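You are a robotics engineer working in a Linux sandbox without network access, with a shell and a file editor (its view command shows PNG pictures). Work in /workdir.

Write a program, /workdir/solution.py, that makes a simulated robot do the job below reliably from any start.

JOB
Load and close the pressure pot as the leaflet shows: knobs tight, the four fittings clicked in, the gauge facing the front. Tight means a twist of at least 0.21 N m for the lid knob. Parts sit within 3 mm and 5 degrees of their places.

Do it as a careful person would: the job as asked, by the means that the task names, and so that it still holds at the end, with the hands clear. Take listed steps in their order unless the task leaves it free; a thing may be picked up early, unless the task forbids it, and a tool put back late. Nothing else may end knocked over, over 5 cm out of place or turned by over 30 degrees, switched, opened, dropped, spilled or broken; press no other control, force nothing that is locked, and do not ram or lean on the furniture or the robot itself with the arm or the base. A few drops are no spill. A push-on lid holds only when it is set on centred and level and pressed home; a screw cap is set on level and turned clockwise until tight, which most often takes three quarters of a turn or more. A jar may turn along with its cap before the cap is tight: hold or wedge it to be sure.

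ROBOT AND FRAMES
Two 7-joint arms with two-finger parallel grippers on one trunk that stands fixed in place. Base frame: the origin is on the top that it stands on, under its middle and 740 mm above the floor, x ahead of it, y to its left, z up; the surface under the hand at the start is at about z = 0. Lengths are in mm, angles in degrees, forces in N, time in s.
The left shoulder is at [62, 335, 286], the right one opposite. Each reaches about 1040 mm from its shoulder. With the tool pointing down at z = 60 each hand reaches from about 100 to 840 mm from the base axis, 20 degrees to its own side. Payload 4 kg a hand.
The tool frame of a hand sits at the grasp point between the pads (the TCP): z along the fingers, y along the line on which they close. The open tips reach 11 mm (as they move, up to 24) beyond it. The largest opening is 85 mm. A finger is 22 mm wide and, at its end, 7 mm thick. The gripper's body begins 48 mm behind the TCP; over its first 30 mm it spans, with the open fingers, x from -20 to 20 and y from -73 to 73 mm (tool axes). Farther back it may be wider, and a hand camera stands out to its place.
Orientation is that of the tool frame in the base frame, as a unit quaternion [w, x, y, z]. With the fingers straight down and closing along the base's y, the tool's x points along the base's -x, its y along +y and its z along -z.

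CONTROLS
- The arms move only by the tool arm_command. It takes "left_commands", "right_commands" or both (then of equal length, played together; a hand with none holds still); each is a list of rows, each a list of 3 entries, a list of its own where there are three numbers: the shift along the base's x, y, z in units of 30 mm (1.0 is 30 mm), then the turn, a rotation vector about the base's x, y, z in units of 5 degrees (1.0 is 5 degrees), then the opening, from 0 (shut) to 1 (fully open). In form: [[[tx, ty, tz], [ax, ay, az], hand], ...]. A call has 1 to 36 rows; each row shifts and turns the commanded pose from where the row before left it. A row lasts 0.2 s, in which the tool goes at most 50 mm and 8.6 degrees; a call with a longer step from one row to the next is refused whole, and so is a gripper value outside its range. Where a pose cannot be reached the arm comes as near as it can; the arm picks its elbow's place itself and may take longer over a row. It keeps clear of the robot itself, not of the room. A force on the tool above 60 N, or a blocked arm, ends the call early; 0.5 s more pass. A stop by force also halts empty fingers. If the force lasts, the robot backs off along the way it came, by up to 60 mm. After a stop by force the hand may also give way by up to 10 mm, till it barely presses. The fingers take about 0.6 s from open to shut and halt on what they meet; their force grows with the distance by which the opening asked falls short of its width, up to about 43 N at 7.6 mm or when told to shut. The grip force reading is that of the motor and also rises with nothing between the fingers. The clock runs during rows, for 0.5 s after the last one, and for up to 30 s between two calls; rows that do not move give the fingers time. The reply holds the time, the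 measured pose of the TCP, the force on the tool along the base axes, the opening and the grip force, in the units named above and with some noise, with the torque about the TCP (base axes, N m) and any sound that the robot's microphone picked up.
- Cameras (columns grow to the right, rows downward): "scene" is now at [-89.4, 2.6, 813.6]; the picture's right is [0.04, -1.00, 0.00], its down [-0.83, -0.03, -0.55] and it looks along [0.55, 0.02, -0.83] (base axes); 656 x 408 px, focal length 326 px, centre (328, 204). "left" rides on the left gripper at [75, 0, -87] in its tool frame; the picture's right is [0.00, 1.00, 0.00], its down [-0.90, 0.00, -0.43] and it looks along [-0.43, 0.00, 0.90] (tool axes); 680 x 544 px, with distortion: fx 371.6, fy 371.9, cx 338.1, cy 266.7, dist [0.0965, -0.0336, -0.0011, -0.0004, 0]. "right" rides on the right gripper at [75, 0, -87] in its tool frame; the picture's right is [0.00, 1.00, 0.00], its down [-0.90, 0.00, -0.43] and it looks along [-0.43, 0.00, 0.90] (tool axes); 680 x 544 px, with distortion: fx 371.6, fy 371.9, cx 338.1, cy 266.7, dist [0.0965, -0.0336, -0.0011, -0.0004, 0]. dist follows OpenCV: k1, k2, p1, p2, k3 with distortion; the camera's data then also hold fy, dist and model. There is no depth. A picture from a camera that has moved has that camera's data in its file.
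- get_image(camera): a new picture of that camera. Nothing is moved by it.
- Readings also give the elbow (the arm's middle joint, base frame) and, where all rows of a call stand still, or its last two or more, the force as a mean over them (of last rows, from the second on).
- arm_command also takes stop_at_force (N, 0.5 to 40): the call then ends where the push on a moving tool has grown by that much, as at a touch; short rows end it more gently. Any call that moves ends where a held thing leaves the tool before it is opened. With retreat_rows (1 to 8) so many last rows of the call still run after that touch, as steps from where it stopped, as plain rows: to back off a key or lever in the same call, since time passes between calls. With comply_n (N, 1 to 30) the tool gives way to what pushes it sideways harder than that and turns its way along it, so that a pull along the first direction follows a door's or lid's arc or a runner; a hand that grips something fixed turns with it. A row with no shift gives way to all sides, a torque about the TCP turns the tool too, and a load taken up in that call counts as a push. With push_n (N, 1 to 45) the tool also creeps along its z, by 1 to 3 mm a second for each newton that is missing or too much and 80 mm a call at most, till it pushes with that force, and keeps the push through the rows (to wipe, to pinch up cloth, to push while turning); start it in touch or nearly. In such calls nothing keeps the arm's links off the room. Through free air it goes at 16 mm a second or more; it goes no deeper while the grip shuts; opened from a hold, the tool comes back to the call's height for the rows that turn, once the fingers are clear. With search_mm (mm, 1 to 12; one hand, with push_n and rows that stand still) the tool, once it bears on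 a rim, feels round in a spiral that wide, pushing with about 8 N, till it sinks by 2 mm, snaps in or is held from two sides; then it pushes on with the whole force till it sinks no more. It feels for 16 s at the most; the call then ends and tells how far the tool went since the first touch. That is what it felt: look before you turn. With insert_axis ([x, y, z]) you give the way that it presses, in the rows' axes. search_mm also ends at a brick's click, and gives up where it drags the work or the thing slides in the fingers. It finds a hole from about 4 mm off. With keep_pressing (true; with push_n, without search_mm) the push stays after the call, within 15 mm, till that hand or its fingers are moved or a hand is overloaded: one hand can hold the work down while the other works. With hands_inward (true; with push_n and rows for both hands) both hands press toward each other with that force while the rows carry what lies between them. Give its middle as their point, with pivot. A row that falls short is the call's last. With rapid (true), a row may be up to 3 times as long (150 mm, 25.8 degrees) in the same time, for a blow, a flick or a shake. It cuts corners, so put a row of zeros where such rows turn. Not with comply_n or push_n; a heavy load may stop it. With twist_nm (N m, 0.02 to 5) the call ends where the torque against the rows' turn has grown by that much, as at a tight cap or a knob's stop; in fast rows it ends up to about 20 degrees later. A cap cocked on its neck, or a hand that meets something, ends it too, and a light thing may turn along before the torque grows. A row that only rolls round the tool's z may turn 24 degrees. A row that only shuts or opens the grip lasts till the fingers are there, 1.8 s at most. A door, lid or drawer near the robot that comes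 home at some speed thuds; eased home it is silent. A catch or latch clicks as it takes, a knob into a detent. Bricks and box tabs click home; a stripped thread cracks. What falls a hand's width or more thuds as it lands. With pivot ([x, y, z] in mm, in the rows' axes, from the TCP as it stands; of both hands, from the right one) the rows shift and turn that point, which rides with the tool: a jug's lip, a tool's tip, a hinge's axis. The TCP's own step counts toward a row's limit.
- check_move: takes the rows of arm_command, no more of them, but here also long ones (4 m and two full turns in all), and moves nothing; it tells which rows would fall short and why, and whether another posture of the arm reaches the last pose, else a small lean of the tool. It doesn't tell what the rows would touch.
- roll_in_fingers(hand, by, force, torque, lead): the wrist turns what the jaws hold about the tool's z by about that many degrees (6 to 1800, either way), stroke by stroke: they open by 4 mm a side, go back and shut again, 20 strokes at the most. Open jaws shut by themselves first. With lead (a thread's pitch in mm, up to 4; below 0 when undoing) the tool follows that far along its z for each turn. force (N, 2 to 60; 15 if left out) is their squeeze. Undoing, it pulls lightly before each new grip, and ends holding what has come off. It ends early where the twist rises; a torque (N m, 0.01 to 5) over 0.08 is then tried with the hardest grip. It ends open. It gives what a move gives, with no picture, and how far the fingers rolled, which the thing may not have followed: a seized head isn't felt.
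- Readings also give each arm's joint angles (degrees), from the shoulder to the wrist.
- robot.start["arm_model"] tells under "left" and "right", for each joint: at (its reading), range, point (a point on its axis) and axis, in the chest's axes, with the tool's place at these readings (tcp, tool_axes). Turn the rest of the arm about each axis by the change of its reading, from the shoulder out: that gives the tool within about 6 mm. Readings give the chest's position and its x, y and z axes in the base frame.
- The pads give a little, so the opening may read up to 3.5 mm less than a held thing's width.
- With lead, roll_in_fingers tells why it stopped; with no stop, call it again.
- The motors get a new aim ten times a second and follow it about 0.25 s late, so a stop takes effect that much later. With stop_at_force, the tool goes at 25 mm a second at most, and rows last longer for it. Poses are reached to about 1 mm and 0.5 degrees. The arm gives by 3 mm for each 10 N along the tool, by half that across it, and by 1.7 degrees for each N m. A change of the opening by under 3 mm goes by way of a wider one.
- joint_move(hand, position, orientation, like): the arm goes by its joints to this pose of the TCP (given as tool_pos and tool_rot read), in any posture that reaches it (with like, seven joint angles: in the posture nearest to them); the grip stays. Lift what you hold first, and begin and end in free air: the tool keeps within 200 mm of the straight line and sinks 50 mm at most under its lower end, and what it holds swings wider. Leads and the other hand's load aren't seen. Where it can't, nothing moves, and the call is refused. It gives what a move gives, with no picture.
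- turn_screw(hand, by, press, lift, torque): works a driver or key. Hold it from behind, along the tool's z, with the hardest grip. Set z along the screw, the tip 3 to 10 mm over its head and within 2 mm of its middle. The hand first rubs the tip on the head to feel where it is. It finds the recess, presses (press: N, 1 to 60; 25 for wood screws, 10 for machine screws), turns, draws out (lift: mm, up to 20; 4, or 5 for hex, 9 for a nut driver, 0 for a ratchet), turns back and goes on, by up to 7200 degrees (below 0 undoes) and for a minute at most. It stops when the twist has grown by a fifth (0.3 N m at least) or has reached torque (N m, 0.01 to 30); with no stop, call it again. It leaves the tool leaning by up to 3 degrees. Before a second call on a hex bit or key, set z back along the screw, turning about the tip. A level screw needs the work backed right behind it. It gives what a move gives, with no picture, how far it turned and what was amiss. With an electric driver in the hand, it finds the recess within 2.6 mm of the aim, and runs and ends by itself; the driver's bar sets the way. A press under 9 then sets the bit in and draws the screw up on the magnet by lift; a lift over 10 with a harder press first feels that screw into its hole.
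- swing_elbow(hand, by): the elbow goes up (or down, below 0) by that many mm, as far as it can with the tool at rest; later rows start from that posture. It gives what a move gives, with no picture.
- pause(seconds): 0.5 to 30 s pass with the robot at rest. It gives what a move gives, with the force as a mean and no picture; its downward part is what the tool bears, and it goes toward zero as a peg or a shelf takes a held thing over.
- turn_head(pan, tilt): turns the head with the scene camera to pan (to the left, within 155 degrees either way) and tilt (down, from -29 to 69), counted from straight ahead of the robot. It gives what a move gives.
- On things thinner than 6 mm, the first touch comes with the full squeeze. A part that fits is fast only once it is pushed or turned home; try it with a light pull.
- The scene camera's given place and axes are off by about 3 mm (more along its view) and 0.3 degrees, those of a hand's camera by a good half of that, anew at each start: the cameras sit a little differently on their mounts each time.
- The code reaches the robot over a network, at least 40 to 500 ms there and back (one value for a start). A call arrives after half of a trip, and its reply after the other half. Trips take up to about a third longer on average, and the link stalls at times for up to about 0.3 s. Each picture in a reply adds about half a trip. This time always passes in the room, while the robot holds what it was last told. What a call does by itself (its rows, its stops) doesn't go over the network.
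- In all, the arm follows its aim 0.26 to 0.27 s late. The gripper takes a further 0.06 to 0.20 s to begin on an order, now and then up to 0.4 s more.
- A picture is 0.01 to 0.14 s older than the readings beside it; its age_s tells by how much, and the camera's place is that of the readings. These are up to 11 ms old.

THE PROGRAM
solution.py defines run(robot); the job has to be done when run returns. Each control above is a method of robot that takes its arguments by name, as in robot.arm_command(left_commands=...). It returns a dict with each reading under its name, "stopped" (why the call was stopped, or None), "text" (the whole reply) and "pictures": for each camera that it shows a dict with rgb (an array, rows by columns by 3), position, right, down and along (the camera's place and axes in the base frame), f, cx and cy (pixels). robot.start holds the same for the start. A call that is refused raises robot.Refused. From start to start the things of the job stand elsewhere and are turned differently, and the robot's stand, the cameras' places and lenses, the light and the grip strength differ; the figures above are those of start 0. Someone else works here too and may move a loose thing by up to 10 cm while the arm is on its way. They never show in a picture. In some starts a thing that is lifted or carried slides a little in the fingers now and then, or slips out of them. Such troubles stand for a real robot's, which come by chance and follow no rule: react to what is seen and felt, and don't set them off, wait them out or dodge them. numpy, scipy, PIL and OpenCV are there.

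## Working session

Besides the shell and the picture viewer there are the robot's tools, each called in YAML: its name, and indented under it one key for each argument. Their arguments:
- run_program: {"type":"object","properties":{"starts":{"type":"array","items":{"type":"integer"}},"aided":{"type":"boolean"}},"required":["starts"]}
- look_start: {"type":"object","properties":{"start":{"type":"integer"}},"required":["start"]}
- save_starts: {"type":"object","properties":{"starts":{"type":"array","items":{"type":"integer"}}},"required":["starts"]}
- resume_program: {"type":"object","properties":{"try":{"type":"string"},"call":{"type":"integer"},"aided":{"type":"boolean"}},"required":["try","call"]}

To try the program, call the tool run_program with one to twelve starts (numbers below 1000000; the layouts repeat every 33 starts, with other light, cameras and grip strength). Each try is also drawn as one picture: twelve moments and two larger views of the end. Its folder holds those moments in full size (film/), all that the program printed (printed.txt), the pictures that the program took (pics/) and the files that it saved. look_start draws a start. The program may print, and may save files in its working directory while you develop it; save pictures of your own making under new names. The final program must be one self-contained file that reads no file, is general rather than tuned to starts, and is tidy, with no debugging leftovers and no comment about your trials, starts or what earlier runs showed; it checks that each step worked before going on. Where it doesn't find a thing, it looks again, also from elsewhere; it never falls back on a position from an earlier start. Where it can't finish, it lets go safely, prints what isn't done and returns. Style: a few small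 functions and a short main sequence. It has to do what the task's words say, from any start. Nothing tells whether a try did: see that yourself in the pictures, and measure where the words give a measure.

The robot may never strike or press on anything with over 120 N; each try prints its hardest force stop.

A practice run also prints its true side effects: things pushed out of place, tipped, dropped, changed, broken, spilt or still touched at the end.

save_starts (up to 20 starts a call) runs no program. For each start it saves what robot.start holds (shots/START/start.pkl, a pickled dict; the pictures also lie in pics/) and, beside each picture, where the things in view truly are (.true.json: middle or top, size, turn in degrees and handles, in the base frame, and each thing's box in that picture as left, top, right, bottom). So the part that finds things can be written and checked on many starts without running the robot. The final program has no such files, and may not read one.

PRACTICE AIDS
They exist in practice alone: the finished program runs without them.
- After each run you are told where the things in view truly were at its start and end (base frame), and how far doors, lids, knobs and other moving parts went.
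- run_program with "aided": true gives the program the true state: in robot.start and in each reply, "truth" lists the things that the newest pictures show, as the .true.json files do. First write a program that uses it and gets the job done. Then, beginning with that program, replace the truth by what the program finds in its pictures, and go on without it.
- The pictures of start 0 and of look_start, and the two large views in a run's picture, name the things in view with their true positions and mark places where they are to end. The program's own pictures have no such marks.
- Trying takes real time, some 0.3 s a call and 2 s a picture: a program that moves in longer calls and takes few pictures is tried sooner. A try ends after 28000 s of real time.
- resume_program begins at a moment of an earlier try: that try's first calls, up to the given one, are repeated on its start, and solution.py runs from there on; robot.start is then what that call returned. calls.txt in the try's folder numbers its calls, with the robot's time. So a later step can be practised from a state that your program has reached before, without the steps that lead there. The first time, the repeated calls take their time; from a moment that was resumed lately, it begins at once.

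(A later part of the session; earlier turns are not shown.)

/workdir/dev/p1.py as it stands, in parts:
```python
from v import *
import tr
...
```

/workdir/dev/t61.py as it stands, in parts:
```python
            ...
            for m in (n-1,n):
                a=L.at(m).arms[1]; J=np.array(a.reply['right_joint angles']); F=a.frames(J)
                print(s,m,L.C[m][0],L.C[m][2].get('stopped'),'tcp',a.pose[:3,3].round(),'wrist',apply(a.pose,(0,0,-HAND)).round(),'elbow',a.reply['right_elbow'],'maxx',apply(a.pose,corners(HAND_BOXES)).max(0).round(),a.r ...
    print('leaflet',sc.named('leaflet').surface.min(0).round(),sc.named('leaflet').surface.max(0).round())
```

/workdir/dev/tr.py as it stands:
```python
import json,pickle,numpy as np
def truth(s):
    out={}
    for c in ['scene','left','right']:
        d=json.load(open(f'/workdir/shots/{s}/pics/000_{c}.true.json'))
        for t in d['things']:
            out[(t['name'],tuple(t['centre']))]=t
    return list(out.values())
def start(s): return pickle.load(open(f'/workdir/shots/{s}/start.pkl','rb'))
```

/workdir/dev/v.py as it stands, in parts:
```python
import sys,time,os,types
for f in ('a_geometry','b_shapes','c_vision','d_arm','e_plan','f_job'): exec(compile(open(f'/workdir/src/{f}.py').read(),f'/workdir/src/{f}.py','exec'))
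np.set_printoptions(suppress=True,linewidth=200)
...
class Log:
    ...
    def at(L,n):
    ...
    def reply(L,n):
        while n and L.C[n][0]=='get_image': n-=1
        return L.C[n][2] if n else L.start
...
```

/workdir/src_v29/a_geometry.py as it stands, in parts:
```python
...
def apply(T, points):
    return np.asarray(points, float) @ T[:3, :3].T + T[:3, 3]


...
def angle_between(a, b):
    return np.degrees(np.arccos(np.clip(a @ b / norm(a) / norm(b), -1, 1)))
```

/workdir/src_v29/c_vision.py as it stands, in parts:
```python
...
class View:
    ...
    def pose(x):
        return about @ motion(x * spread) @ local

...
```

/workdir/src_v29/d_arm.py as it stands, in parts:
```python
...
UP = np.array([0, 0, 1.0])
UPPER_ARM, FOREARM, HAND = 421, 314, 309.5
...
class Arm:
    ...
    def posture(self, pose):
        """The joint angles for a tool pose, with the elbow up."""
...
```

```bash
cd /workdir/dev; cat > t62.py <<'E'
from p1 import *
for run,s,n0,k in (('033',45,153,11),('031',33,366,3)):
    L=Log(run,s); sc=L.at(60); a=sc.arms[1]
    for n in range(n0,n0+k):
        a.reply=L.reply(n); print(s,n,L.C[n][0][:5],a.pose[:3,3].round(),round(angle_between(-a.pose[:3,2],UP)),np.round(a.reply['right_joint angles']),a.posture(a.pose).round(),round(a.reply['right_elbow'][1]),apply(a.pose,(0,0,-HAND)).round())
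E
sed 's#/workdir/src/#/workdir/src_v26/#g' v.py > vold.py; sed 's/^from v import/from vold import/' p1.py > p1old.py
export OMP_NUM_THREADS=1 OPENBLAS_NUM_THREADS=1; ( (python3 t62.py;  timeout 60 python3 p1old.py 30 3 5 ) > o1.txt 2>&1 & timeout 70 python3 p1old.py 8 > o2.txt 2>&1; wait); cat o1.txt o2.txt; grep plan ../runs/033_start45/trace.txt;  grep "^\[3[4-6].*plan" ../runs/031_start33/trace.txt
```

```text
45 153 arm_c [206. -90. 120.] 30 [ 63.  34.  -1. 107.   6.  68.   6.] [ 64.  34.  -0. 107.   5.  68.   6.] -122 [251.  58. 388.]
45 154 arm_c [208. -91. 276.] 30 [62. 21. -2. 95.  5. 94.  8.] [64. 21. -0. 95.  5. 94.  9.] -200 [253.  57. 544.]
45 155 joint [ 450. -283.  260.] 46 [-25.  25.  -0. 103. -42.  78. 166.] [-24.  25.  -0. 103. -42.  78. 166.] -410 [ 446. -504.  476.]
45 156 arm_c [ 415. -286.   97.] 64 [-58.  62. -37. 110. -28.  54. 175.] [ -34.   54.   -0.  111.  -52.   73. -159.] -649 [ 410. -565.  230.]
45 157 arm_c [ 444. -282.   46.] 64 [-63.  78. -50. 104.  -6.  47. 157.] [ -31.   62.   -0.  105.  -55.   72. -158.] -697 [ 438. -561.  179.]
45 158 arm_c [ 444. -280.   45.] 64 [-63.  78. -50. 104.  -6.  47. 157.] [ -31.   62.   -0.  105.  -55.   71. -158.] -698 [ 439. -559.  178.]
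45 159 arm_c [ 444. -280.   44.] 64 [-62.  78. -50. 104.  -6.  47. 157.] [ -31.   62.   -0.  105.  -55.   71. -158.] -698 [ 439. -559.  178.]
45 160 arm_c [ 439. -282.   56.] 64 [-64.  76. -51. 105.  -7.  47. 157.] [ -32.   60.   -0.  106.  -55.   72. -158.] -695 [ 433. -560.  190.]
45 161 arm_c [ 414. -287.   96.] 64 [-68.  71. -53. 110.  -8.  48. 155.] [ -34.   54.   -0.  111.  -52.   73. -159.] -701 [ 409. -566.  230.]
45 162 arm_c [ 446. -281.  244.] 48 [-64.  42. -61. 104. -13.  60. 138.] [-25.  27.  -0. 105. -44.  77. 170.] -582 [ 442. -509.  453.]
45 163 joint [ 431. -280.  236.] 9 [  -1.   10.   -2.  110.   -9.   55. -116.] [   1.   10.   -0.  110.   -9.   55. -116.] -334 [ 406. -322.  541.]
33 366 arm_c [ 290. -408.   36.] 48 [-74.  51.  -3. 139. -63.  42.  10.] [-71.  51.  -0. 139. -65.  44.  11.] -643 [ 149. -590.  243.]
33 367 arm_c [ 292. -411.   24.] 48 [-73.  53.  -3. 137. -64.  41.  10.] [-71.  53.  -0. 137. -65.  43.  12.] -651 [ 153. -594.  232.]
33 368 arm_c [ 292. -410.   24.] 48 [-74.  53.  -3. 138. -64.  40.  12.] [-71.  53.  -0. 138. -66.  43.  13.] -656 [ 151. -592.  230.]
30 knob r c4.7 l30/30 | gaug r c16.6 l1/7 R83 9s
3 gaug r c7.9 l32/50 8s
5 knob r c5.2 l40/40 | regu l c7.6 l30/30 side 11s
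8 regu l c7.2 l35/50 | gaug l c5.1 l0/0 R73 22s
[56 t155] plan left c6.3 w26+11 lean 50/47  [ 444. -308.   40.]
[95 t232] plan right c12.1 w52+11 lean 0/0  [598.  -4.  12.]
[138 t335] plan right c5.4 w20+11 lean 30/64  [ 436. -235.   38.]
[173 t430] plan right c22.8 w48+11 lean 20/20  [195. 321.  10.]
[218 t540] plan right c2.7 w43+11 lean 0/20  [ 440. -282.   29.]
[264 t660] plan right c12.5 w43+11 lean 0/0  [393. 221.  12.]
[359 t952] plan right c10.0 w26+11 lean 48/40  [397.   3. 145.]
```

```bash
cd /workdir; cmp solution.py dev/final_v29.py && echo final; diff dev/final_v26.py solution.py | grep -c '^[<>]'; awk 'length>120' solution.py | wc -l; grep -n "open(\|pickle\|truth\|development" solution.py | head
```

```text
final
30
0
```

run_program:
  starts: [102,103,104,105,106,107,110,113,117,119,128,129]

```text
start 102: the program ran to its end; ended at 1418 s after 624 calls; force stops 0; side effects: none; picture: runs/034_start102/film.png
truly, at the start (base frame, mm): sealant bottle middle [476.0, 87.0, 57.0], turned -30.0 degrees; neck strainer middle [338.0, 45.0, 48.0], turned -90.0 degrees; lid seal middle [294.0, 192.0, 16.0], turned -96.0 degrees; pot lid middle [235.0, -339.0, 28.0], turned 114.0 degrees; lid knob middle [278.0, 75.0, 12.0], turned -58.0 degrees; lid knob middle [287.0, -37.0, 12.0], turned 73.0 degrees; lid knob middle [269.0, -140.0, 12.0], turned -171.0 degrees; dip tube middle [584.0, 186.0, 90.0], turned -120.0 degrees; pressure gauge middle [309.0, -264.0, 15.0], turned -53.0 degrees; safety valve middle [514.0, -59.0, 24.0], turned 34.0 degrees; air regulator middle [507.0, -131.0, 26.0], turned 174.0 degrees; seal rest middle [294.0, 192.0, 6.0], turned -96.0 degrees; strainer rack middle [340.0, 305.0, 43.0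], turned -90.0 degrees; lid rest middle [266.0, -269.0, 6.0], turned -89.0 degrees; tube stand middle [584.0, 186.0, 70.0], turned -120.0 degrees; fittings rack middle [490.0, -299.0, 13.0], turned -94.0 degrees
truly, at the end (base frame, mm): pot lid middle [407.0, -30.0, 154.0], turned -90.0 degrees; lid knob middle [447.0, 43.0, 154.0], turned -59.0 degrees; lid knob middle [342.0, -30.0, 154.0], turned -5.0 degrees; lid knob middle [447.0, -103.0, 154.0], turned 120.0 degrees; dip tube middle [420.0, -30.0, 123.0], turned -154.0 degrees; pressure gauge middle [461.0, -30.0, 179.0], turned -89.0 degrees; safety valve middle [397.0, -63.0, 169.0], turned -50.0 degrees; air regulator middle [397.0, 3.0, 171.0], turned -11.0 degrees; strainer rack middle [340.0, 305.0, 43.0], turned -90.0 degrees

start 103: the program ran to its end; ended at 1951 s after 722 calls; force stops 0; side effects: none; picture: runs/034_start103/film.png
truly, at the start (base frame, mm): sealant bottle middle [491.0, 406.0, 57.0], turned 165.0 degrees; neck strainer middle [150.0, 374.0, 48.0], turned 39.0 degrees; lid seal middle [308.0, 330.0, 16.0], turned -105.0 degrees; pot lid middle [243.0, -191.0, 27.0], turned -137.0 degrees; lid knob middle [270.0, 147.0, 12.0], turned -78.0 degrees; lid knob middle [344.0, -9.0, 12.0], turned -128.0 degrees; lid knob middle [275.0, 36.0, 12.0], turned -154.0 degrees; dip tube middle [465.0, 313.0, 90.0], turned -111.0 degrees; pressure gauge middle [432.0, -5.0, 34.0], turned -42.0 degrees; safety valve middle [226.0, 11.0, 24.0], turned 84.0 degrees; air regulator middle [508.0, -196.0, 26.0], turned -131.0 degrees; leaflet middle [649.0, -100.0, 133.0], turned -90.0 degrees; fittings rack middle [435.0, -120.0, 13.0], turned -90.0 degrees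; tube stand middle [465.0, 313.0, 70.0], turned -111.0 degrees; strainer rack middle [290.0, 455.0, 43.0], turned -90.0 degrees; seal rest middle [308.0, 330.0, 6.0], turned -105.0 degrees
truly, at the end (base frame, mm): pot lid middle [357.0, 119.0, 154.0], turned -90.0 degrees; lid knob middle [292.0, 120.0, 154.0], turned -72.0 degrees; lid knob middle [397.0, 47.0, 154.0], turned -176.0 degrees; lid knob middle [397.0, 193.0, 154.0], turned -1.0 degrees; dip tube middle [369.0, 119.0, 123.0], turned -146.0 degrees; pressure gauge middle [410.0, 119.0, 179.0], turned -90.0 degrees; safety valve middle [346.0, 86.0, 169.0], turned -137.0 degrees; air regulator middle [346.0, 152.0, 171.0], turned -45.0 degrees; strainer rack middle [290.0, 457.0, 43.0], turned -91.0 degrees
the seal slipped out of the fingers; trying again
the regulator slipped out of the fingers; trying again

start 104: the program ran to its end; ended at 1640 s after 641 calls; force stops 0; side effects: none; picture: runs/034_start104/film.png
truly, at the start (base frame, mm): sealant bottle middle [556.0, 253.0, 57.0], turned -48.0 degrees; neck strainer middle [493.0, 572.0, 48.0], turned 155.0 degrees; lid seal middle [228.0, 361.0, 16.0], turned -79.0 degrees; pot lid middle [234.0, -174.0, 25.0], turned -15.0 degrees; lid knob middle [203.0, 171.0, 12.0], turned -87.0 degrees; lid knob middle [330.0, 116.0, 12.0], turned -90.0 degrees; lid knob middle [265.0, 179.0, 12.0], turned 110.0 degrees; dip tube middle [583.0, 428.0, 90.0], turned -113.0 degrees; pressure gauge middle [375.0, 29.0, 34.0], turned 85.0 degrees; safety valve middle [204.0, 36.0, 24.0], turned 132.0 degrees; air regulator middle [395.0, 96.0, 34.0], turned -74.0 degrees; fittings rack middle [426.0, -1.0, 13.0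], turned -75.0 degrees; lid rest middle [283.0, -73.0, 6.0], turned -105.0 degrees; strainer rack middle [340.0, 505.0, 43.0], turned -90.0 degrees; tube stand middle [583.0, 428.0, 70.0], turned -113.0 degrees; leaflet middle [675.0, -95.0, 133.0], turned -88.0 degrees
truly, at the end (base frame, mm): pot lid middle [407.0, 169.0, 154.0], turned -90.0 degrees; lid knob middle [447.0, 97.0, 154.0], turned -122.0 degrees; lid knob middle [342.0, 170.0, 154.0], turned -141.0 degrees; lid knob middle [447.0, 243.0, 154.0], turned 65.0 degrees; dip tube middle [419.0, 169.0, 123.0], turned -158.0 degrees; pressure gauge middle [460.0, 169.0, 179.0], turned -90.0 degrees; safety valve middle [396.0, 136.0, 169.0], turned 101.0 degrees; air regulator middle [396.0, 202.0, 171.0], turned 139.0 degrees; strainer rack middle [340.0, 505.0, 43.0], turned -90.0 degrees; seal rest middle [228.0, 360.0, 6.0], turned -79.0 degrees

start 105: the program ran to its end; ended at 1533 s after 663 calls; force stops 0; side effects: none; picture: runs/034_start105/film.png
truly, at the start (base frame, mm): sealant bottle middle [155.0, 165.0, 57.0], turned 166.0 degrees; neck strainer middle [309.0, 225.0, 48.0], turned -117.0 degrees; lid seal middle [418.0, 169.0, 16.0], turned -82.0 degrees; pot lid middle [248.0, -354.0, 25.0], turned -108.0 degrees; lid knob middle [290.0, 45.0, 12.0], turned -102.0 degrees; lid knob middle [241.0, -16.0, 12.0], turned -170.0 degrees; lid knob middle [323.0, -100.0, 12.0], turned -57.0 degrees; dip tube middle [475.0, 304.0, 90.0], turned -110.0 degrees; pressure gauge middle [432.0, -203.0, 34.0], turned -121.0 degrees; safety valve middle [550.0, 31.0, 24.0], turned -61.0 degrees; air regulator middle [438.0, -140.0, 26.0], turned -66.0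 degrees; strainer rack middle [340.0, 305.0, 43.0], turned -90.0 degrees; seal rest middle [418.0, 169.0, 6.0], turned -82.0 degrees; tube stand middle [475.0, 304.0, 70.0], turned -110.0 degrees; lid rest middle [277.0, -244.0, 6.0], turned -105.0 degrees; fittings rack middle [485.0, -270.0, 13.0], turned -90.0 degrees
truly, at the end (base frame, mm): pot lid middle [407.0, -30.0, 154.0], turned -90.0 degrees; lid knob middle [447.0, 43.0, 154.0], turned -61.0 degrees; lid knob middle [447.0, -103.0, 154.0], turned 64.0 degrees; lid knob middle [342.0, -30.0, 154.0], turned -142.0 degrees; dip tube middle [420.0, -30.0, 123.0], turned 176.0 degrees; pressure gauge middle [461.0, -30.0, 179.0], turned -90.0 degrees; safety valve middle [397.0, -63.0, 169.0], turned 177.0 degrees; air regulator middle [397.0, 3.0, 171.0], turned 171.0 degrees; strainer rack middle [340.0, 305.0, 43.0], turned -90.0 degrees
the knob has moved; trying again

start 106: the program ran to its end; ended at 1590 s after 590 calls; force stops 0; side effects: none; picture: runs/034_start106/film.png
truly, at the start (base frame, mm): sealant bottle middle [143.0, -95.0, 57.0], turned -11.0 degrees; neck strainer middle [407.0, 152.0, 48.0], turned -73.0 degrees; lid seal middle [285.0, -91.0, 16.0], turned -12.0 degrees; pot lid middle [727.0, -148.0, 31.0], turned -136.0 degrees; lid knob middle [504.0, -16.0, 12.0], turned -169.0 degrees; lid knob middle [479.0, -103.0, 12.0], turned 2.0 degrees; lid knob middle [567.0, -59.0, 12.0], turned -42.0 degrees; dip tube middle [244.0, 102.0, 90.0], turned 31.0 degrees; pressure gauge middle [581.0, 55.0, 34.0], turned -105.0 degrees; safety valve middle [485.0, 155.0, 24.0], turned -142.0 degrees; air regulator middle [668.0, 218.0, 26.0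], turned -105.0 degrees; leaflet middle [700.0, 349.0, 133.0], turned 0.0 degrees; seal rest middle [285.0, -91.0, 6.0], turned -12.0 degrees; strainer rack middle [145.0, -10.0, 43.0], turned 0.0 degrees; tube stand middle [244.0, 102.0, 70.0], turned 31.0 degrees; fittings rack middle [720.0, 135.0, 13.0], turned 0.0 degrees
truly, at the end (base frame, mm): lid seal middle [480.0, 70.0, 131.0], turned -91.0 degrees; pot lid middle [480.0, 57.0, 154.0], turned 0.0 degrees; lid knob middle [480.0, -8.0, 154.0], turned 145.0 degrees; lid knob middle [407.0, 97.0, 154.0], turned -145.0 degrees; lid knob middle [553.0, 97.0, 154.0], turned -91.0 degrees; dip tube middle [480.0, 69.0, 123.0], turned -118.0 degrees; pressure gauge middle [480.0, 110.0, 179.0], turned 0.0 degrees; safety valve middle [513.0, 46.0, 169.0], turned -73.0 degrees; air regulator middle [447.0, 46.0, 171.0], turned 21.0 degrees

start 107: the program ran to its end; ended at 1552 s after 625 calls; force stops 0; side effects: none; picture: runs/034_start107/film.png
truly, at the start (base frame, mm): sealant bottle middle [443.0, 313.0, 57.0], turned -116.0 degrees; neck strainer middle [547.0, 389.0, 48.0], turned 167.0 degrees; lid seal middle [301.0, 319.0, 16.0], turned -82.0 degrees; pot lid middle [283.0, -134.0, 31.0], turned -171.0 degrees; lid knob middle [192.0, 97.0, 12.0], turned 168.0 degrees; lid knob middle [239.0, 186.0, 12.0], turned -117.0 degrees; lid knob middle [270.0, 16.0, 12.0], turned -117.0 degrees; dip tube middle [459.0, 425.0, 90.0], turned -86.0 degrees; pressure gauge middle [269.0, 59.0, 17.0], turned -144.0 degrees; safety valve middle [557.0, -115.0, 24.0], turned 104.0 degrees; air regulator middle [421.0, -125.0, 12.0], turned -48.0 degrees; tube stand middle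 [459.0, 425.0, 70.0], turned -86.0 degrees; strainer rack middle [340.0, 455.0, 43.0], turned -90.0 degrees; fittings rack middle [466.0, -59.0, 13.0], turned -76.0 degrees; lid rest middle [322.0, -136.0, 6.0], turned -101.0 degrees; seal rest middle [301.0, 319.0, 6.0], turned -82.0 degrees
truly, at the end (base frame, mm): pot lid middle [408.0, 119.0, 154.0], turned -90.0 degrees; lid knob middle [447.0, 47.0, 154.0], turned 118.0 degrees; lid knob middle [342.0, 120.0, 154.0], turned -66.0 degrees; lid knob middle [447.0, 193.0, 154.0], turned 11.0 degrees; dip tube middle [421.0, 119.0, 123.0], turned -123.0 degrees; pressure gauge middle [462.0, 119.0, 179.0], turned -89.0 degrees; safety valve middle [398.0, 86.0, 169.0], turned 154.0 degrees; air regulator middle [398.0, 152.0, 171.0], turned 67.0 degrees; strainer rack middle [340.0, 455.0, 43.0], turned -90.0 degrees; tube stand middle [459.0, 425.0, 70.0], turned -86.0 degrees

start 110: the program ran to its end; ended at 1623 s after 611 calls; force stops 0; side effects: none; picture: runs/034_start110/film.png
truly, at the start (base frame, mm): sealant bottle middle [463.0, 162.0, 57.0], turned 69.0 degrees; neck strainer middle [117.0, -59.0, 48.0], turned -108.0 degrees; lid seal middle [355.0, -13.0, 16.0], turned 7.0 degrees; pot lid middle [796.0, -214.0, 26.0], turned 96.0 degrees; lid knob middle [424.0, -169.0, 12.0], turned 5.0 degrees; lid knob middle [486.0, -119.0, 12.0], turned -12.0 degrees; lid knob middle [610.0, -106.0, 12.0], turned 14.0 degrees; dip tube middle [317.0, 155.0, 90.0], turned -25.0 degrees; pressure gauge middle [672.0, 65.0, 34.0], turned -151.0 degrees; safety valve middle [647.0, -179.0, 24.0], turned 149.0 degrees; air regulator middle [919.0, 123.0, 26.0], turned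 -75.0 degrees; tube stand middle [317.0, 155.0, 70.0], turned -25.0 degrees; strainer rack middle [195.0, -60.0, 43.0], turned 0.0 degrees; seal rest middle [355.0, -13.0, 6.0], turned 7.0 degrees
truly, at the end (base frame, mm): lid seal middle [530.0, 20.0, 131.0], turned 90.0 degrees; pot lid middle [530.0, 8.0, 154.0], turned 0.0 degrees; lid knob middle [603.0, 47.0, 154.0], turned 95.0 degrees; lid knob middle [530.0, -58.0, 154.0], turned -38.0 degrees; lid knob middle [457.0, 47.0, 154.0], turned -142.0 degrees; dip tube middle [530.0, 20.0, 123.0], turned -146.0 degrees; pressure gauge middle [529.0, 61.0, 179.0], turned 0.0 degrees; safety valve middle [563.0, -3.0, 169.0], turned -124.0 degrees; air regulator middle [497.0, -3.0, 171.0], turned -50.0 degrees

start 113: the program ran to its end; ended at 1732 s after 702 calls; force stops 0; side effects: none; picture: runs/034_start113/film.png
truly, at the start (base frame, mm): sealant bottle middle [622.0, 257.0, 57.0], turned 16.0 degrees; neck strainer middle [163.0, 327.0, 48.0], turned 6.0 degrees; lid seal middle [307.0, 235.0, 16.0], turned -88.0 degrees; pot lid middle [220.0, -217.0, 26.0], turned -87.0 degrees; lid knob middle [332.0, -3.0, 12.0], turned -99.0 degrees; lid knob middle [247.0, 103.0, 12.0], turned -76.0 degrees; lid knob middle [269.0, -23.0, 12.0], turned -77.0 degrees; dip tube middle [450.0, 341.0, 90.0], turned -103.0 degrees; pressure gauge middle [443.0, -68.0, 34.0], turned 112.0 degrees; safety valve middle [302.0, -60.0, 10.0], turned 35.0 degrees; air regulator middle [453.0, -287.0, 26.0], turned -50.0 degrees; tube stand middle [450.0, 341.0, 70.0], turned -103.0 degrees; strainer rack middle [340.0, 405.0, 43.0], turned -90.0 degrees; seal rest middle [307.0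, 235.0, 6.0], turned -88.0 degrees; lid rest middle [314.0, -154.0, 6.0], turned -72.0 degrees; fittings rack middle [466.0, -168.0, 13.0], turned -93.0 degrees
truly, at the end (base frame, mm): pot lid middle [407.0, 70.0, 154.0], turned -90.0 degrees; lid knob middle [342.0, 70.0, 154.0], turned 175.0 degrees; lid knob middle [447.0, 143.0, 154.0], turned 60.0 degrees; lid knob middle [447.0, -3.0, 154.0], turned -122.0 degrees; dip tube middle [420.0, 70.0, 123.0], turned -147.0 degrees; pressure gauge middle [461.0, 70.0, 179.0], turned -90.0 degrees; safety valve middle [397.0, 37.0, 169.0], turned 30.0 degrees; air regulator middle [397.0, 103.0, 171.0], turned -23.0 degrees; strainer rack middle [340.0, 405.0, 43.0], turned -90.0 degrees
the seal slipped out of the fingers; trying again

start 117: the program ran to its end; ended at 1848 s after 715 calls; force stops 0; side effects: none; picture: runs/034_start117/film.png
truly, at the start (base frame, mm): sealant bottle middle [376.0, 274.0, 57.0], turned 173.0 degrees; neck strainer middle [468.0, 108.0, 48.0], turned -104.0 degrees; lid seal middle [318.0, 27.0, 16.0], turned 10.0 degrees; pot lid middle [732.0, -248.0, 24.0], turned 74.0 degrees; lid knob middle [448.0, -132.0, 12.0], turned 143.0 degrees; lid knob middle [546.0, -93.0, 12.0], turned 0.0 degrees; lid knob middle [628.0, -56.0, 12.0], turned 16.0 degrees; dip tube middle [188.0, 36.0, 90.0], turned -17.0 degrees; pressure gauge middle [626.0, -165.0, 16.0], turned 81.0 degrees; safety valve middle [924.0, 105.0, 24.0], turned -40.0 degrees; air regulator middle [889.0, 28.0, 26.0], turned -178.0 degrees; leaflet middle [650.0, 269.0, 133.0], turned 3.0 degrees; strainer rack middle [195.0, -60.0, 43.0], turned 0.0 degrees; seal rest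 middle [318.0, 27.0, 6.0], turned 10.0 degrees; tube stand middle [188.0, 36.0, 70.0], turned -17.0 degrees; lid rest middle [729.0, -134.0, 6.0], turned 0.0 degrees
truly, at the end (base frame, mm): pot lid middle [529.0, 8.0, 154.0], turned 0.0 degrees; lid knob middle [457.0, 47.0, 154.0], turned 76.0 degrees; lid knob middle [530.0, -58.0, 154.0], turned -50.0 degrees; lid knob middle [603.0, 47.0, 154.0], turned -83.0 degrees; dip tube middle [529.0, 21.0, 123.0], turned -118.0 degrees; pressure gauge middle [626.0, -165.0, 16.0], turned 81.0 degrees; safety valve middle [1055.0, 91.0, 10.0], turned -97.0 degrees; air regulator middle [496.0, -2.0, 171.0], turned -128.0 degrees
the seal slipped out of the fingers; trying again
the tube slipped out of the fingers; trying again
the valve slipped out of the fingers; trying again
there is no safe grip on the valve; trying again
there is no safe grip on the valve; trying again
there is no safe grip on the valve; trying again
there is no safe grip on the valve; trying again
there is no safe grip on the valve; trying again
Stopped: the valve could not be put in. Not done: valve, gauge

start 119: the program ran to its end; ended at 1506 s after 646 calls; force stops 0; side effects: none; picture: runs/034_start119/film.png
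truly, at the start (base frame, mm): sealant bottle middle [474.0, 104.0, 57.0], turned 57.0 degrees; neck strainer middle [500.0, 342.0, 48.0], turned -82.0 degrees; lid seal middle [301.0, 172.0, 16.0], turned -86.0 degrees; pot lid middle [230.0, -317.0, 26.0], turned -18.0 degrees; lid knob middle [252.0, 48.0, 12.0], turned 77.0 degrees; lid knob middle [313.0, -52.0, 12.0], turned 49.0 degrees; lid knob middle [229.0, -70.0, 12.0], turned -170.0 degrees; dip tube middle [485.0, 242.0, 90.0], turned -51.0 degrees; pressure gauge middle [396.0, -155.0, 47.0], turned -77.0 degrees; safety valve middle [315.0, -107.0, 24.0], turned -11.0 degrees; air regulator middle [199.0, -181.0, 26.0], turned 13.0 degrees; tube stand middle [485.0, 242.0, 70.0], turned -51.0 degrees; strainer rack middle [340.0, 305.0, 43.0], turned -90.0 degrees; seal rest middle [301.0, 172.0, 6.0], turned -86.0 degrees; fittings rack middle [409.0, -215.0, 13.0], turned -77.0 degrees; lid rest middle [254.0, -213.0, 6.0], turned -93.0 degrees
truly, at the end (base frame, mm): pot lid middle [408.0, -29.0, 154.0], turned -90.0 degrees; lid knob middle [447.0, 43.0, 154.0], turned 64.0 degrees; lid knob middle [342.0, -30.0, 154.0], turned 52.0 degrees; lid knob middle [447.0, -103.0, 154.0], turned 2.0 degrees; dip tube middle [421.0, -30.0, 123.0], turned -67.0 degrees; pressure gauge middle [462.0, -30.0, 179.0], turned -90.0 degrees; safety valve middle [398.0, -62.0, 169.0], turned 19.0 degrees; air regulator middle [398.0, 4.0, 171.0], turned 144.0 degrees; strainer rack middle [340.0, 305.0, 43.0], turned -90.0 degrees
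the fingers did not close on the lid; trying again

start 128: the program ran to its end; ended at 1543 s after 683 calls; force stops 0; side effects: none; picture: runs/034_start128/film.png
truly, at the start (base frame, mm): sealant bottle middle [271.0, 96.0, 57.0], turned 54.0 degrees; neck strainer middle [166.0, 172.0, 48.0], turned -140.0 degrees; lid seal middle [186.0, -14.0, 16.0], turned -36.0 degrees; pot lid middle [391.0, -445.0, 27.0], turned -15.0 degrees; lid knob middle [201.0, -189.0, 12.0], turned -10.0 degrees; lid knob middle [267.0, -92.0, 12.0], turned -10.0 degrees; lid knob middle [424.0, -220.0, 12.0], turned 122.0 degrees; dip tube middle [237.0, 228.0, 90.0], turned -37.0 degrees; pressure gauge middle [494.0, -170.0, 34.0], turned -6.0 degrees; safety valve middle [666.0, -198.0, 24.0], turned 145.0 degrees; air regulator middle [723.0, -282.0, 26.0], turned -65.0 degrees; leaflet middle [702.0, -7.0, 133.0], turned -43.0 degrees; lid rest middle [436.0, -364.0, 6.0], turned -79.0 degrees
truly, at the end (base frame, mm): pot lid middle [380.0, -87.0, 154.0], turned -45.0 degrees; lid knob middle [460.0, -111.0, 154.0], turned -14.0 degrees; lid knob middle [334.0, -133.0, 154.0], turned -28.0 degrees; lid knob middle [356.0, -7.0, 154.0], turned 52.0 degrees; dip tube middle [389.0, -78.0, 123.0], turned 81.0 degrees; pressure gauge middle [419.0, -49.0, 179.0], turned -45.0 degrees; safety valve middle [396.0, -118.0, 169.0], turned -144.0 degrees; air regulator middle [350.0, -71.0, 171.0], turned 177.0 degrees
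the regulator slipped out of the fingers; trying again
the regulator slipped out of the fingers; trying again

start 129: the program ran to its end; ended at 1725 s after 718 calls; force stops 0; side effects: none; picture: runs/034_start129/film.png
truly, at the start (base frame, mm): sealant bottle middle [447.0, 155.0, 57.0], turned -36.0 degrees; neck strainer middle [130.0, -106.0, 48.0], turned -175.0 degrees; lid seal middle [340.0, -110.0, 16.0], turned 1.0 degrees; pot lid middle [764.0, -245.0, 30.0], turned -66.0 degrees; lid knob middle [456.0, -98.0, 12.0], turned 54.0 degrees; lid knob middle [533.0, -89.0, 12.0], turned -13.0 degrees; lid knob middle [547.0, -189.0, 12.0], turned 19.0 degrees; dip tube middle [207.0, 63.0, 90.0], turned 1.0 degrees; pressure gauge middle [634.0, -114.0, 11.0], turned 57.0 degrees; safety valve middle [763.0, 146.0, 24.0], turned -141.0 degrees; air regulator middle [894.0, 46.0, 26.0], turned 25.0 degrees; seal rest middle [340.0, -110.0, 6.0], turned 1.0 degrees; strainer rack middle [195.0, -60.0, 43.0], turned 0.0 degrees; tube stand middle [207.0, 63.0, 70.0], turned 1.0 degrees; leaflet middle [735.0, 280.0, 133.0], turned -1.0 degrees
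truly, at the end (base frame, mm): lid seal middle [529.0, 20.0, 131.0], turned 92.0 degrees; pot lid middle [530.0, 8.0, 154.0], turned 0.0 degrees; lid knob middle [457.0, 47.0, 154.0], turned -92.0 degrees; lid knob middle [530.0, -58.0, 154.0], turned -48.0 degrees; lid knob middle [603.0, 47.0, 154.0], turned -32.0 degrees; dip tube middle [530.0, 21.0, 123.0], turned 13.0 degrees; pressure gauge middle [530.0, 62.0, 179.0], turned -1.0 degrees; safety valve middle [563.0, -2.0, 169.0], turned -111.0 degrees; air regulator middle [497.0, -2.0, 171.0], turned 43.0 degrees
```

```bash
cd /workdir; cmp solution.py dev/final_v29.py && cmp solution.py runs/034_start102/solution.py && echo "same as tested"; cat dev/inside.py; timeout 120 python3 dev/inside.py 034; cat runs/034_start117/printed.txt | tail -3
```

```text
same as tested
"""Montage per run: the picture that shows the loaded, open pot, and the last picture."""
import sys, glob, numpy as np, cv2
from PIL import Image, ImageDraw
run=sys.argv[1]
ds=sorted(glob.glob(f'runs/{run}_start*'),key=lambda d:int(d.split('start')[1]))
im=Image.new('RGB',(6*300,((len(ds)+2)//3)*300))
for i,d in enumerate(ds):
    fs=sorted(f for f in glob.glob(d+'/pics/*.png') if '/000_' not in f)
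    best,bs=None,-1
    for f in fs[:len(fs)*2//3]:
        a=cv2.cvtColor(cv2.imread(f),cv2.COLOR_BGR2HSV).astype(int)[40:340,190:490]
        red=((a[...,0]<9)|(a[...,0]>172))&(a[...,1]>130); yel=(abs(a[...,0]-25)<6)&(a[...,1]>170)
        if red.sum()<800 or yel.sum()<150: continue
        s=1000-np.linalg.norm(np.median(np.argwhere(red),0)-np.median(np.argwhere(yel),0))
        if s>bs: best,bs=f,s
    for k,f in enumerate((best,fs[-1])):
        if f:
            t=Image.open(f).convert('RGB').crop((190,40,490,340)); ImageDraw.Draw(t).text((3,3),d.split('_')[1]+' '+f.split('/')[-1],fill='red'); im.paste(t,((i%3*2+k)*300,i//3*300))
im.save('/tmp/m.png')
there is no safe grip on the valve; trying again
there is no safe grip on the valve; trying again
Stopped: the valve could not be put in. Not done: valve, gauge
```

View /tmp/m.png

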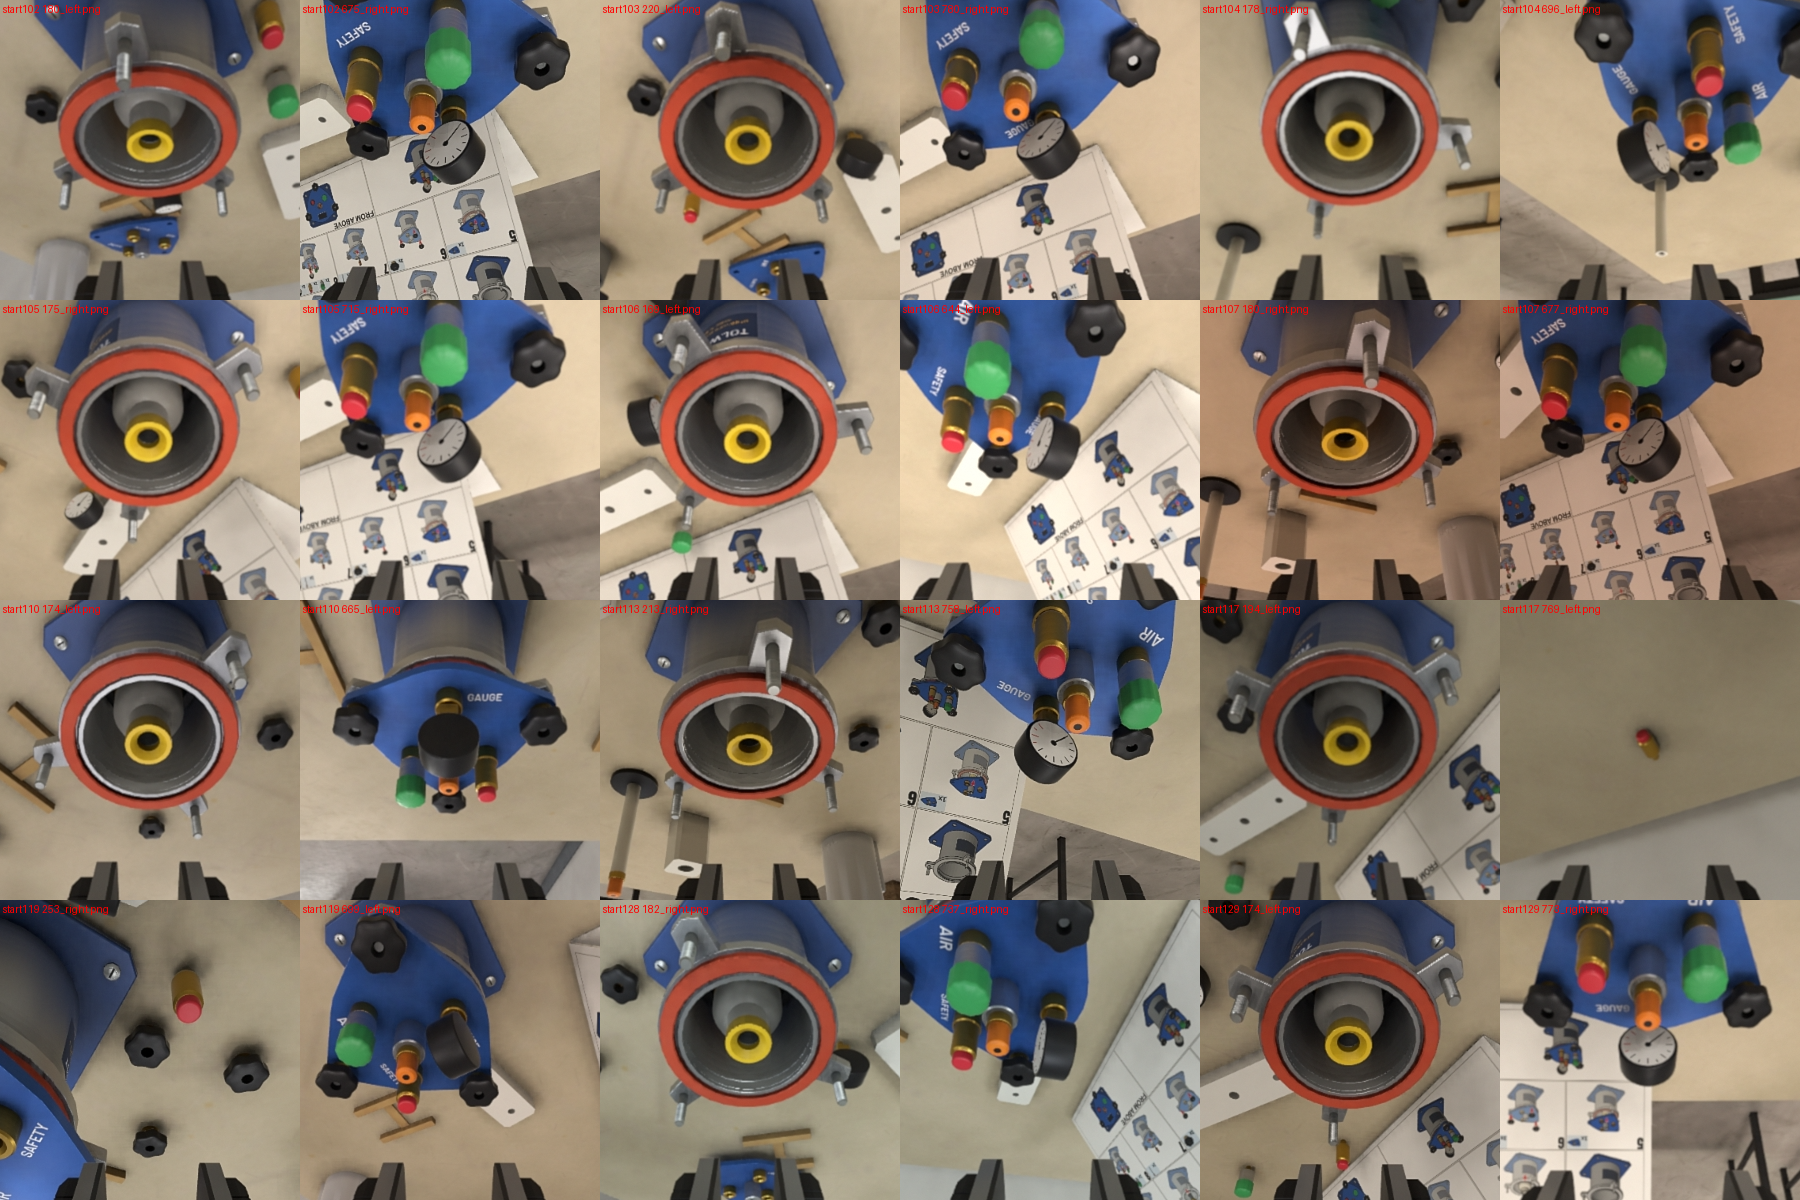

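View /workdir/runs/034_start117/film.png

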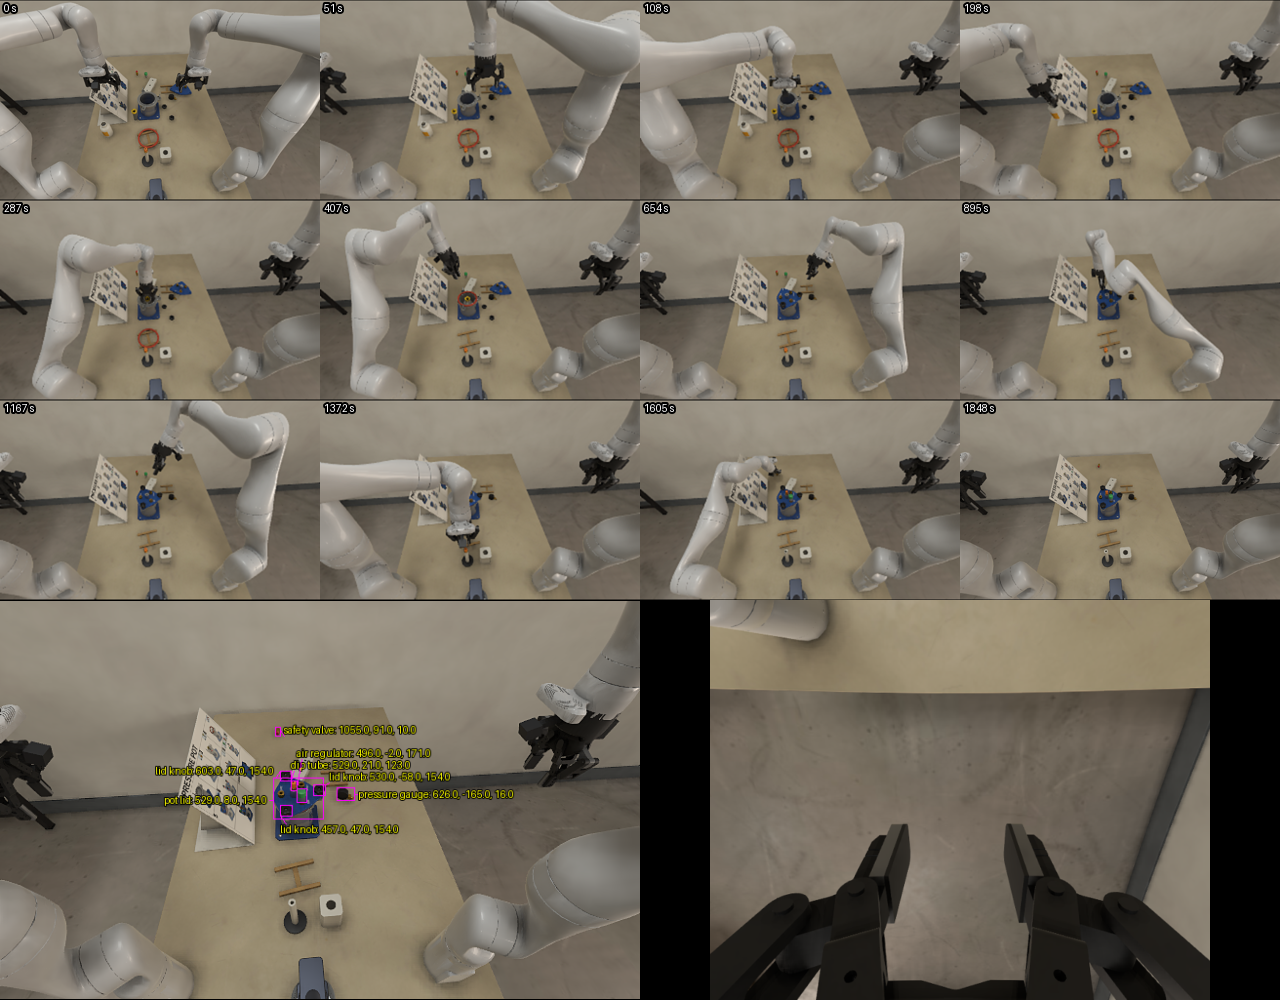

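```bash
cd /workdir; python3 - <<'E'
import glob
from PIL import Image, ImageDraw
fs=[f for f in sorted(glob.glob('runs/034_start119/pics/*.png')) if 135<int(f.split('/')[-1][:3])<225]
im=Image.new('RGB',(6*280,((len(fs)+5)//6)*224))
for i,f in enumerate(fs):
    t=Image.open(f).convert('RGB').resize((280,224)); ImageDraw.Draw(t).text((3,3),f.split('/')[-1],fill='red'); im.paste(t,(i%6*280,i//6*224))
im.save('/tmp/m119.png')
E
```

```text
(no output)
```

View /tmp/m119.png

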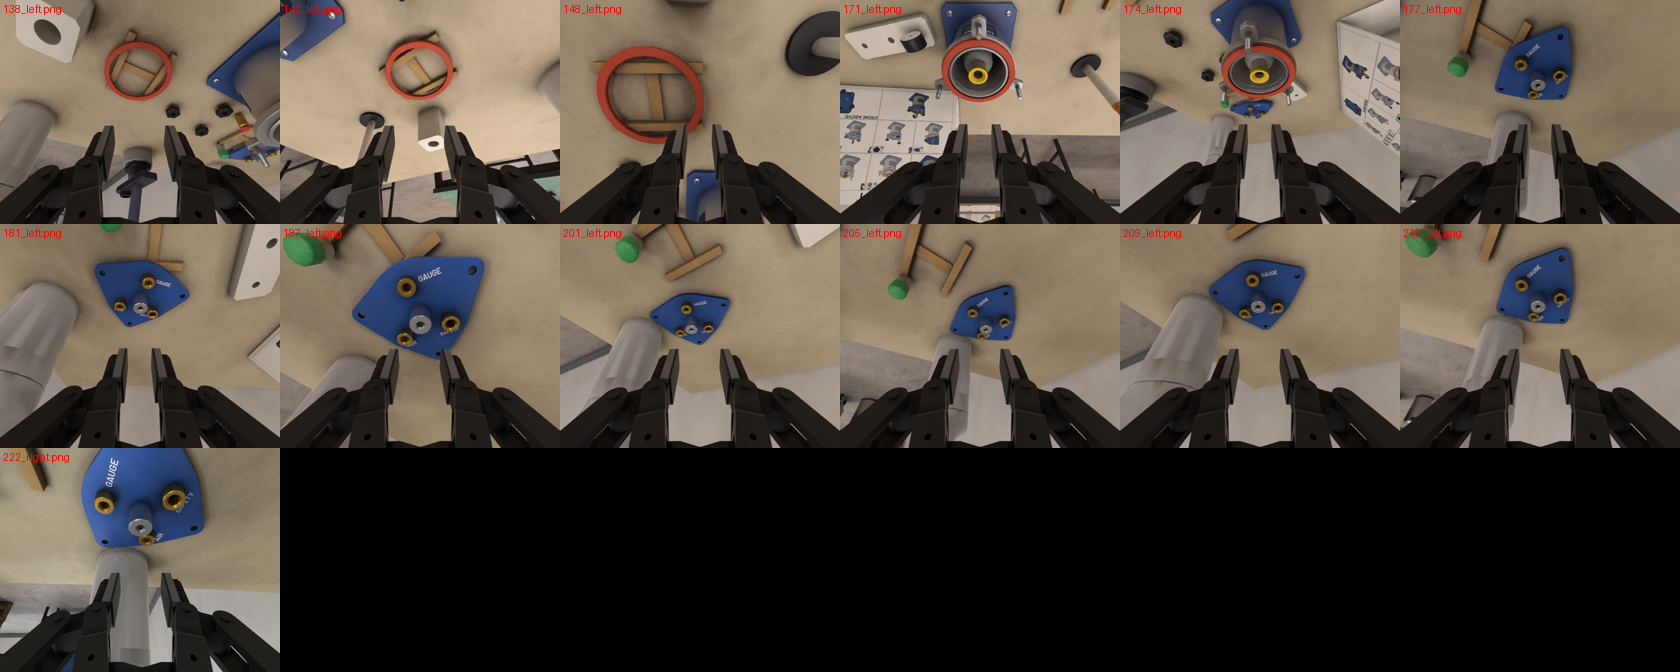

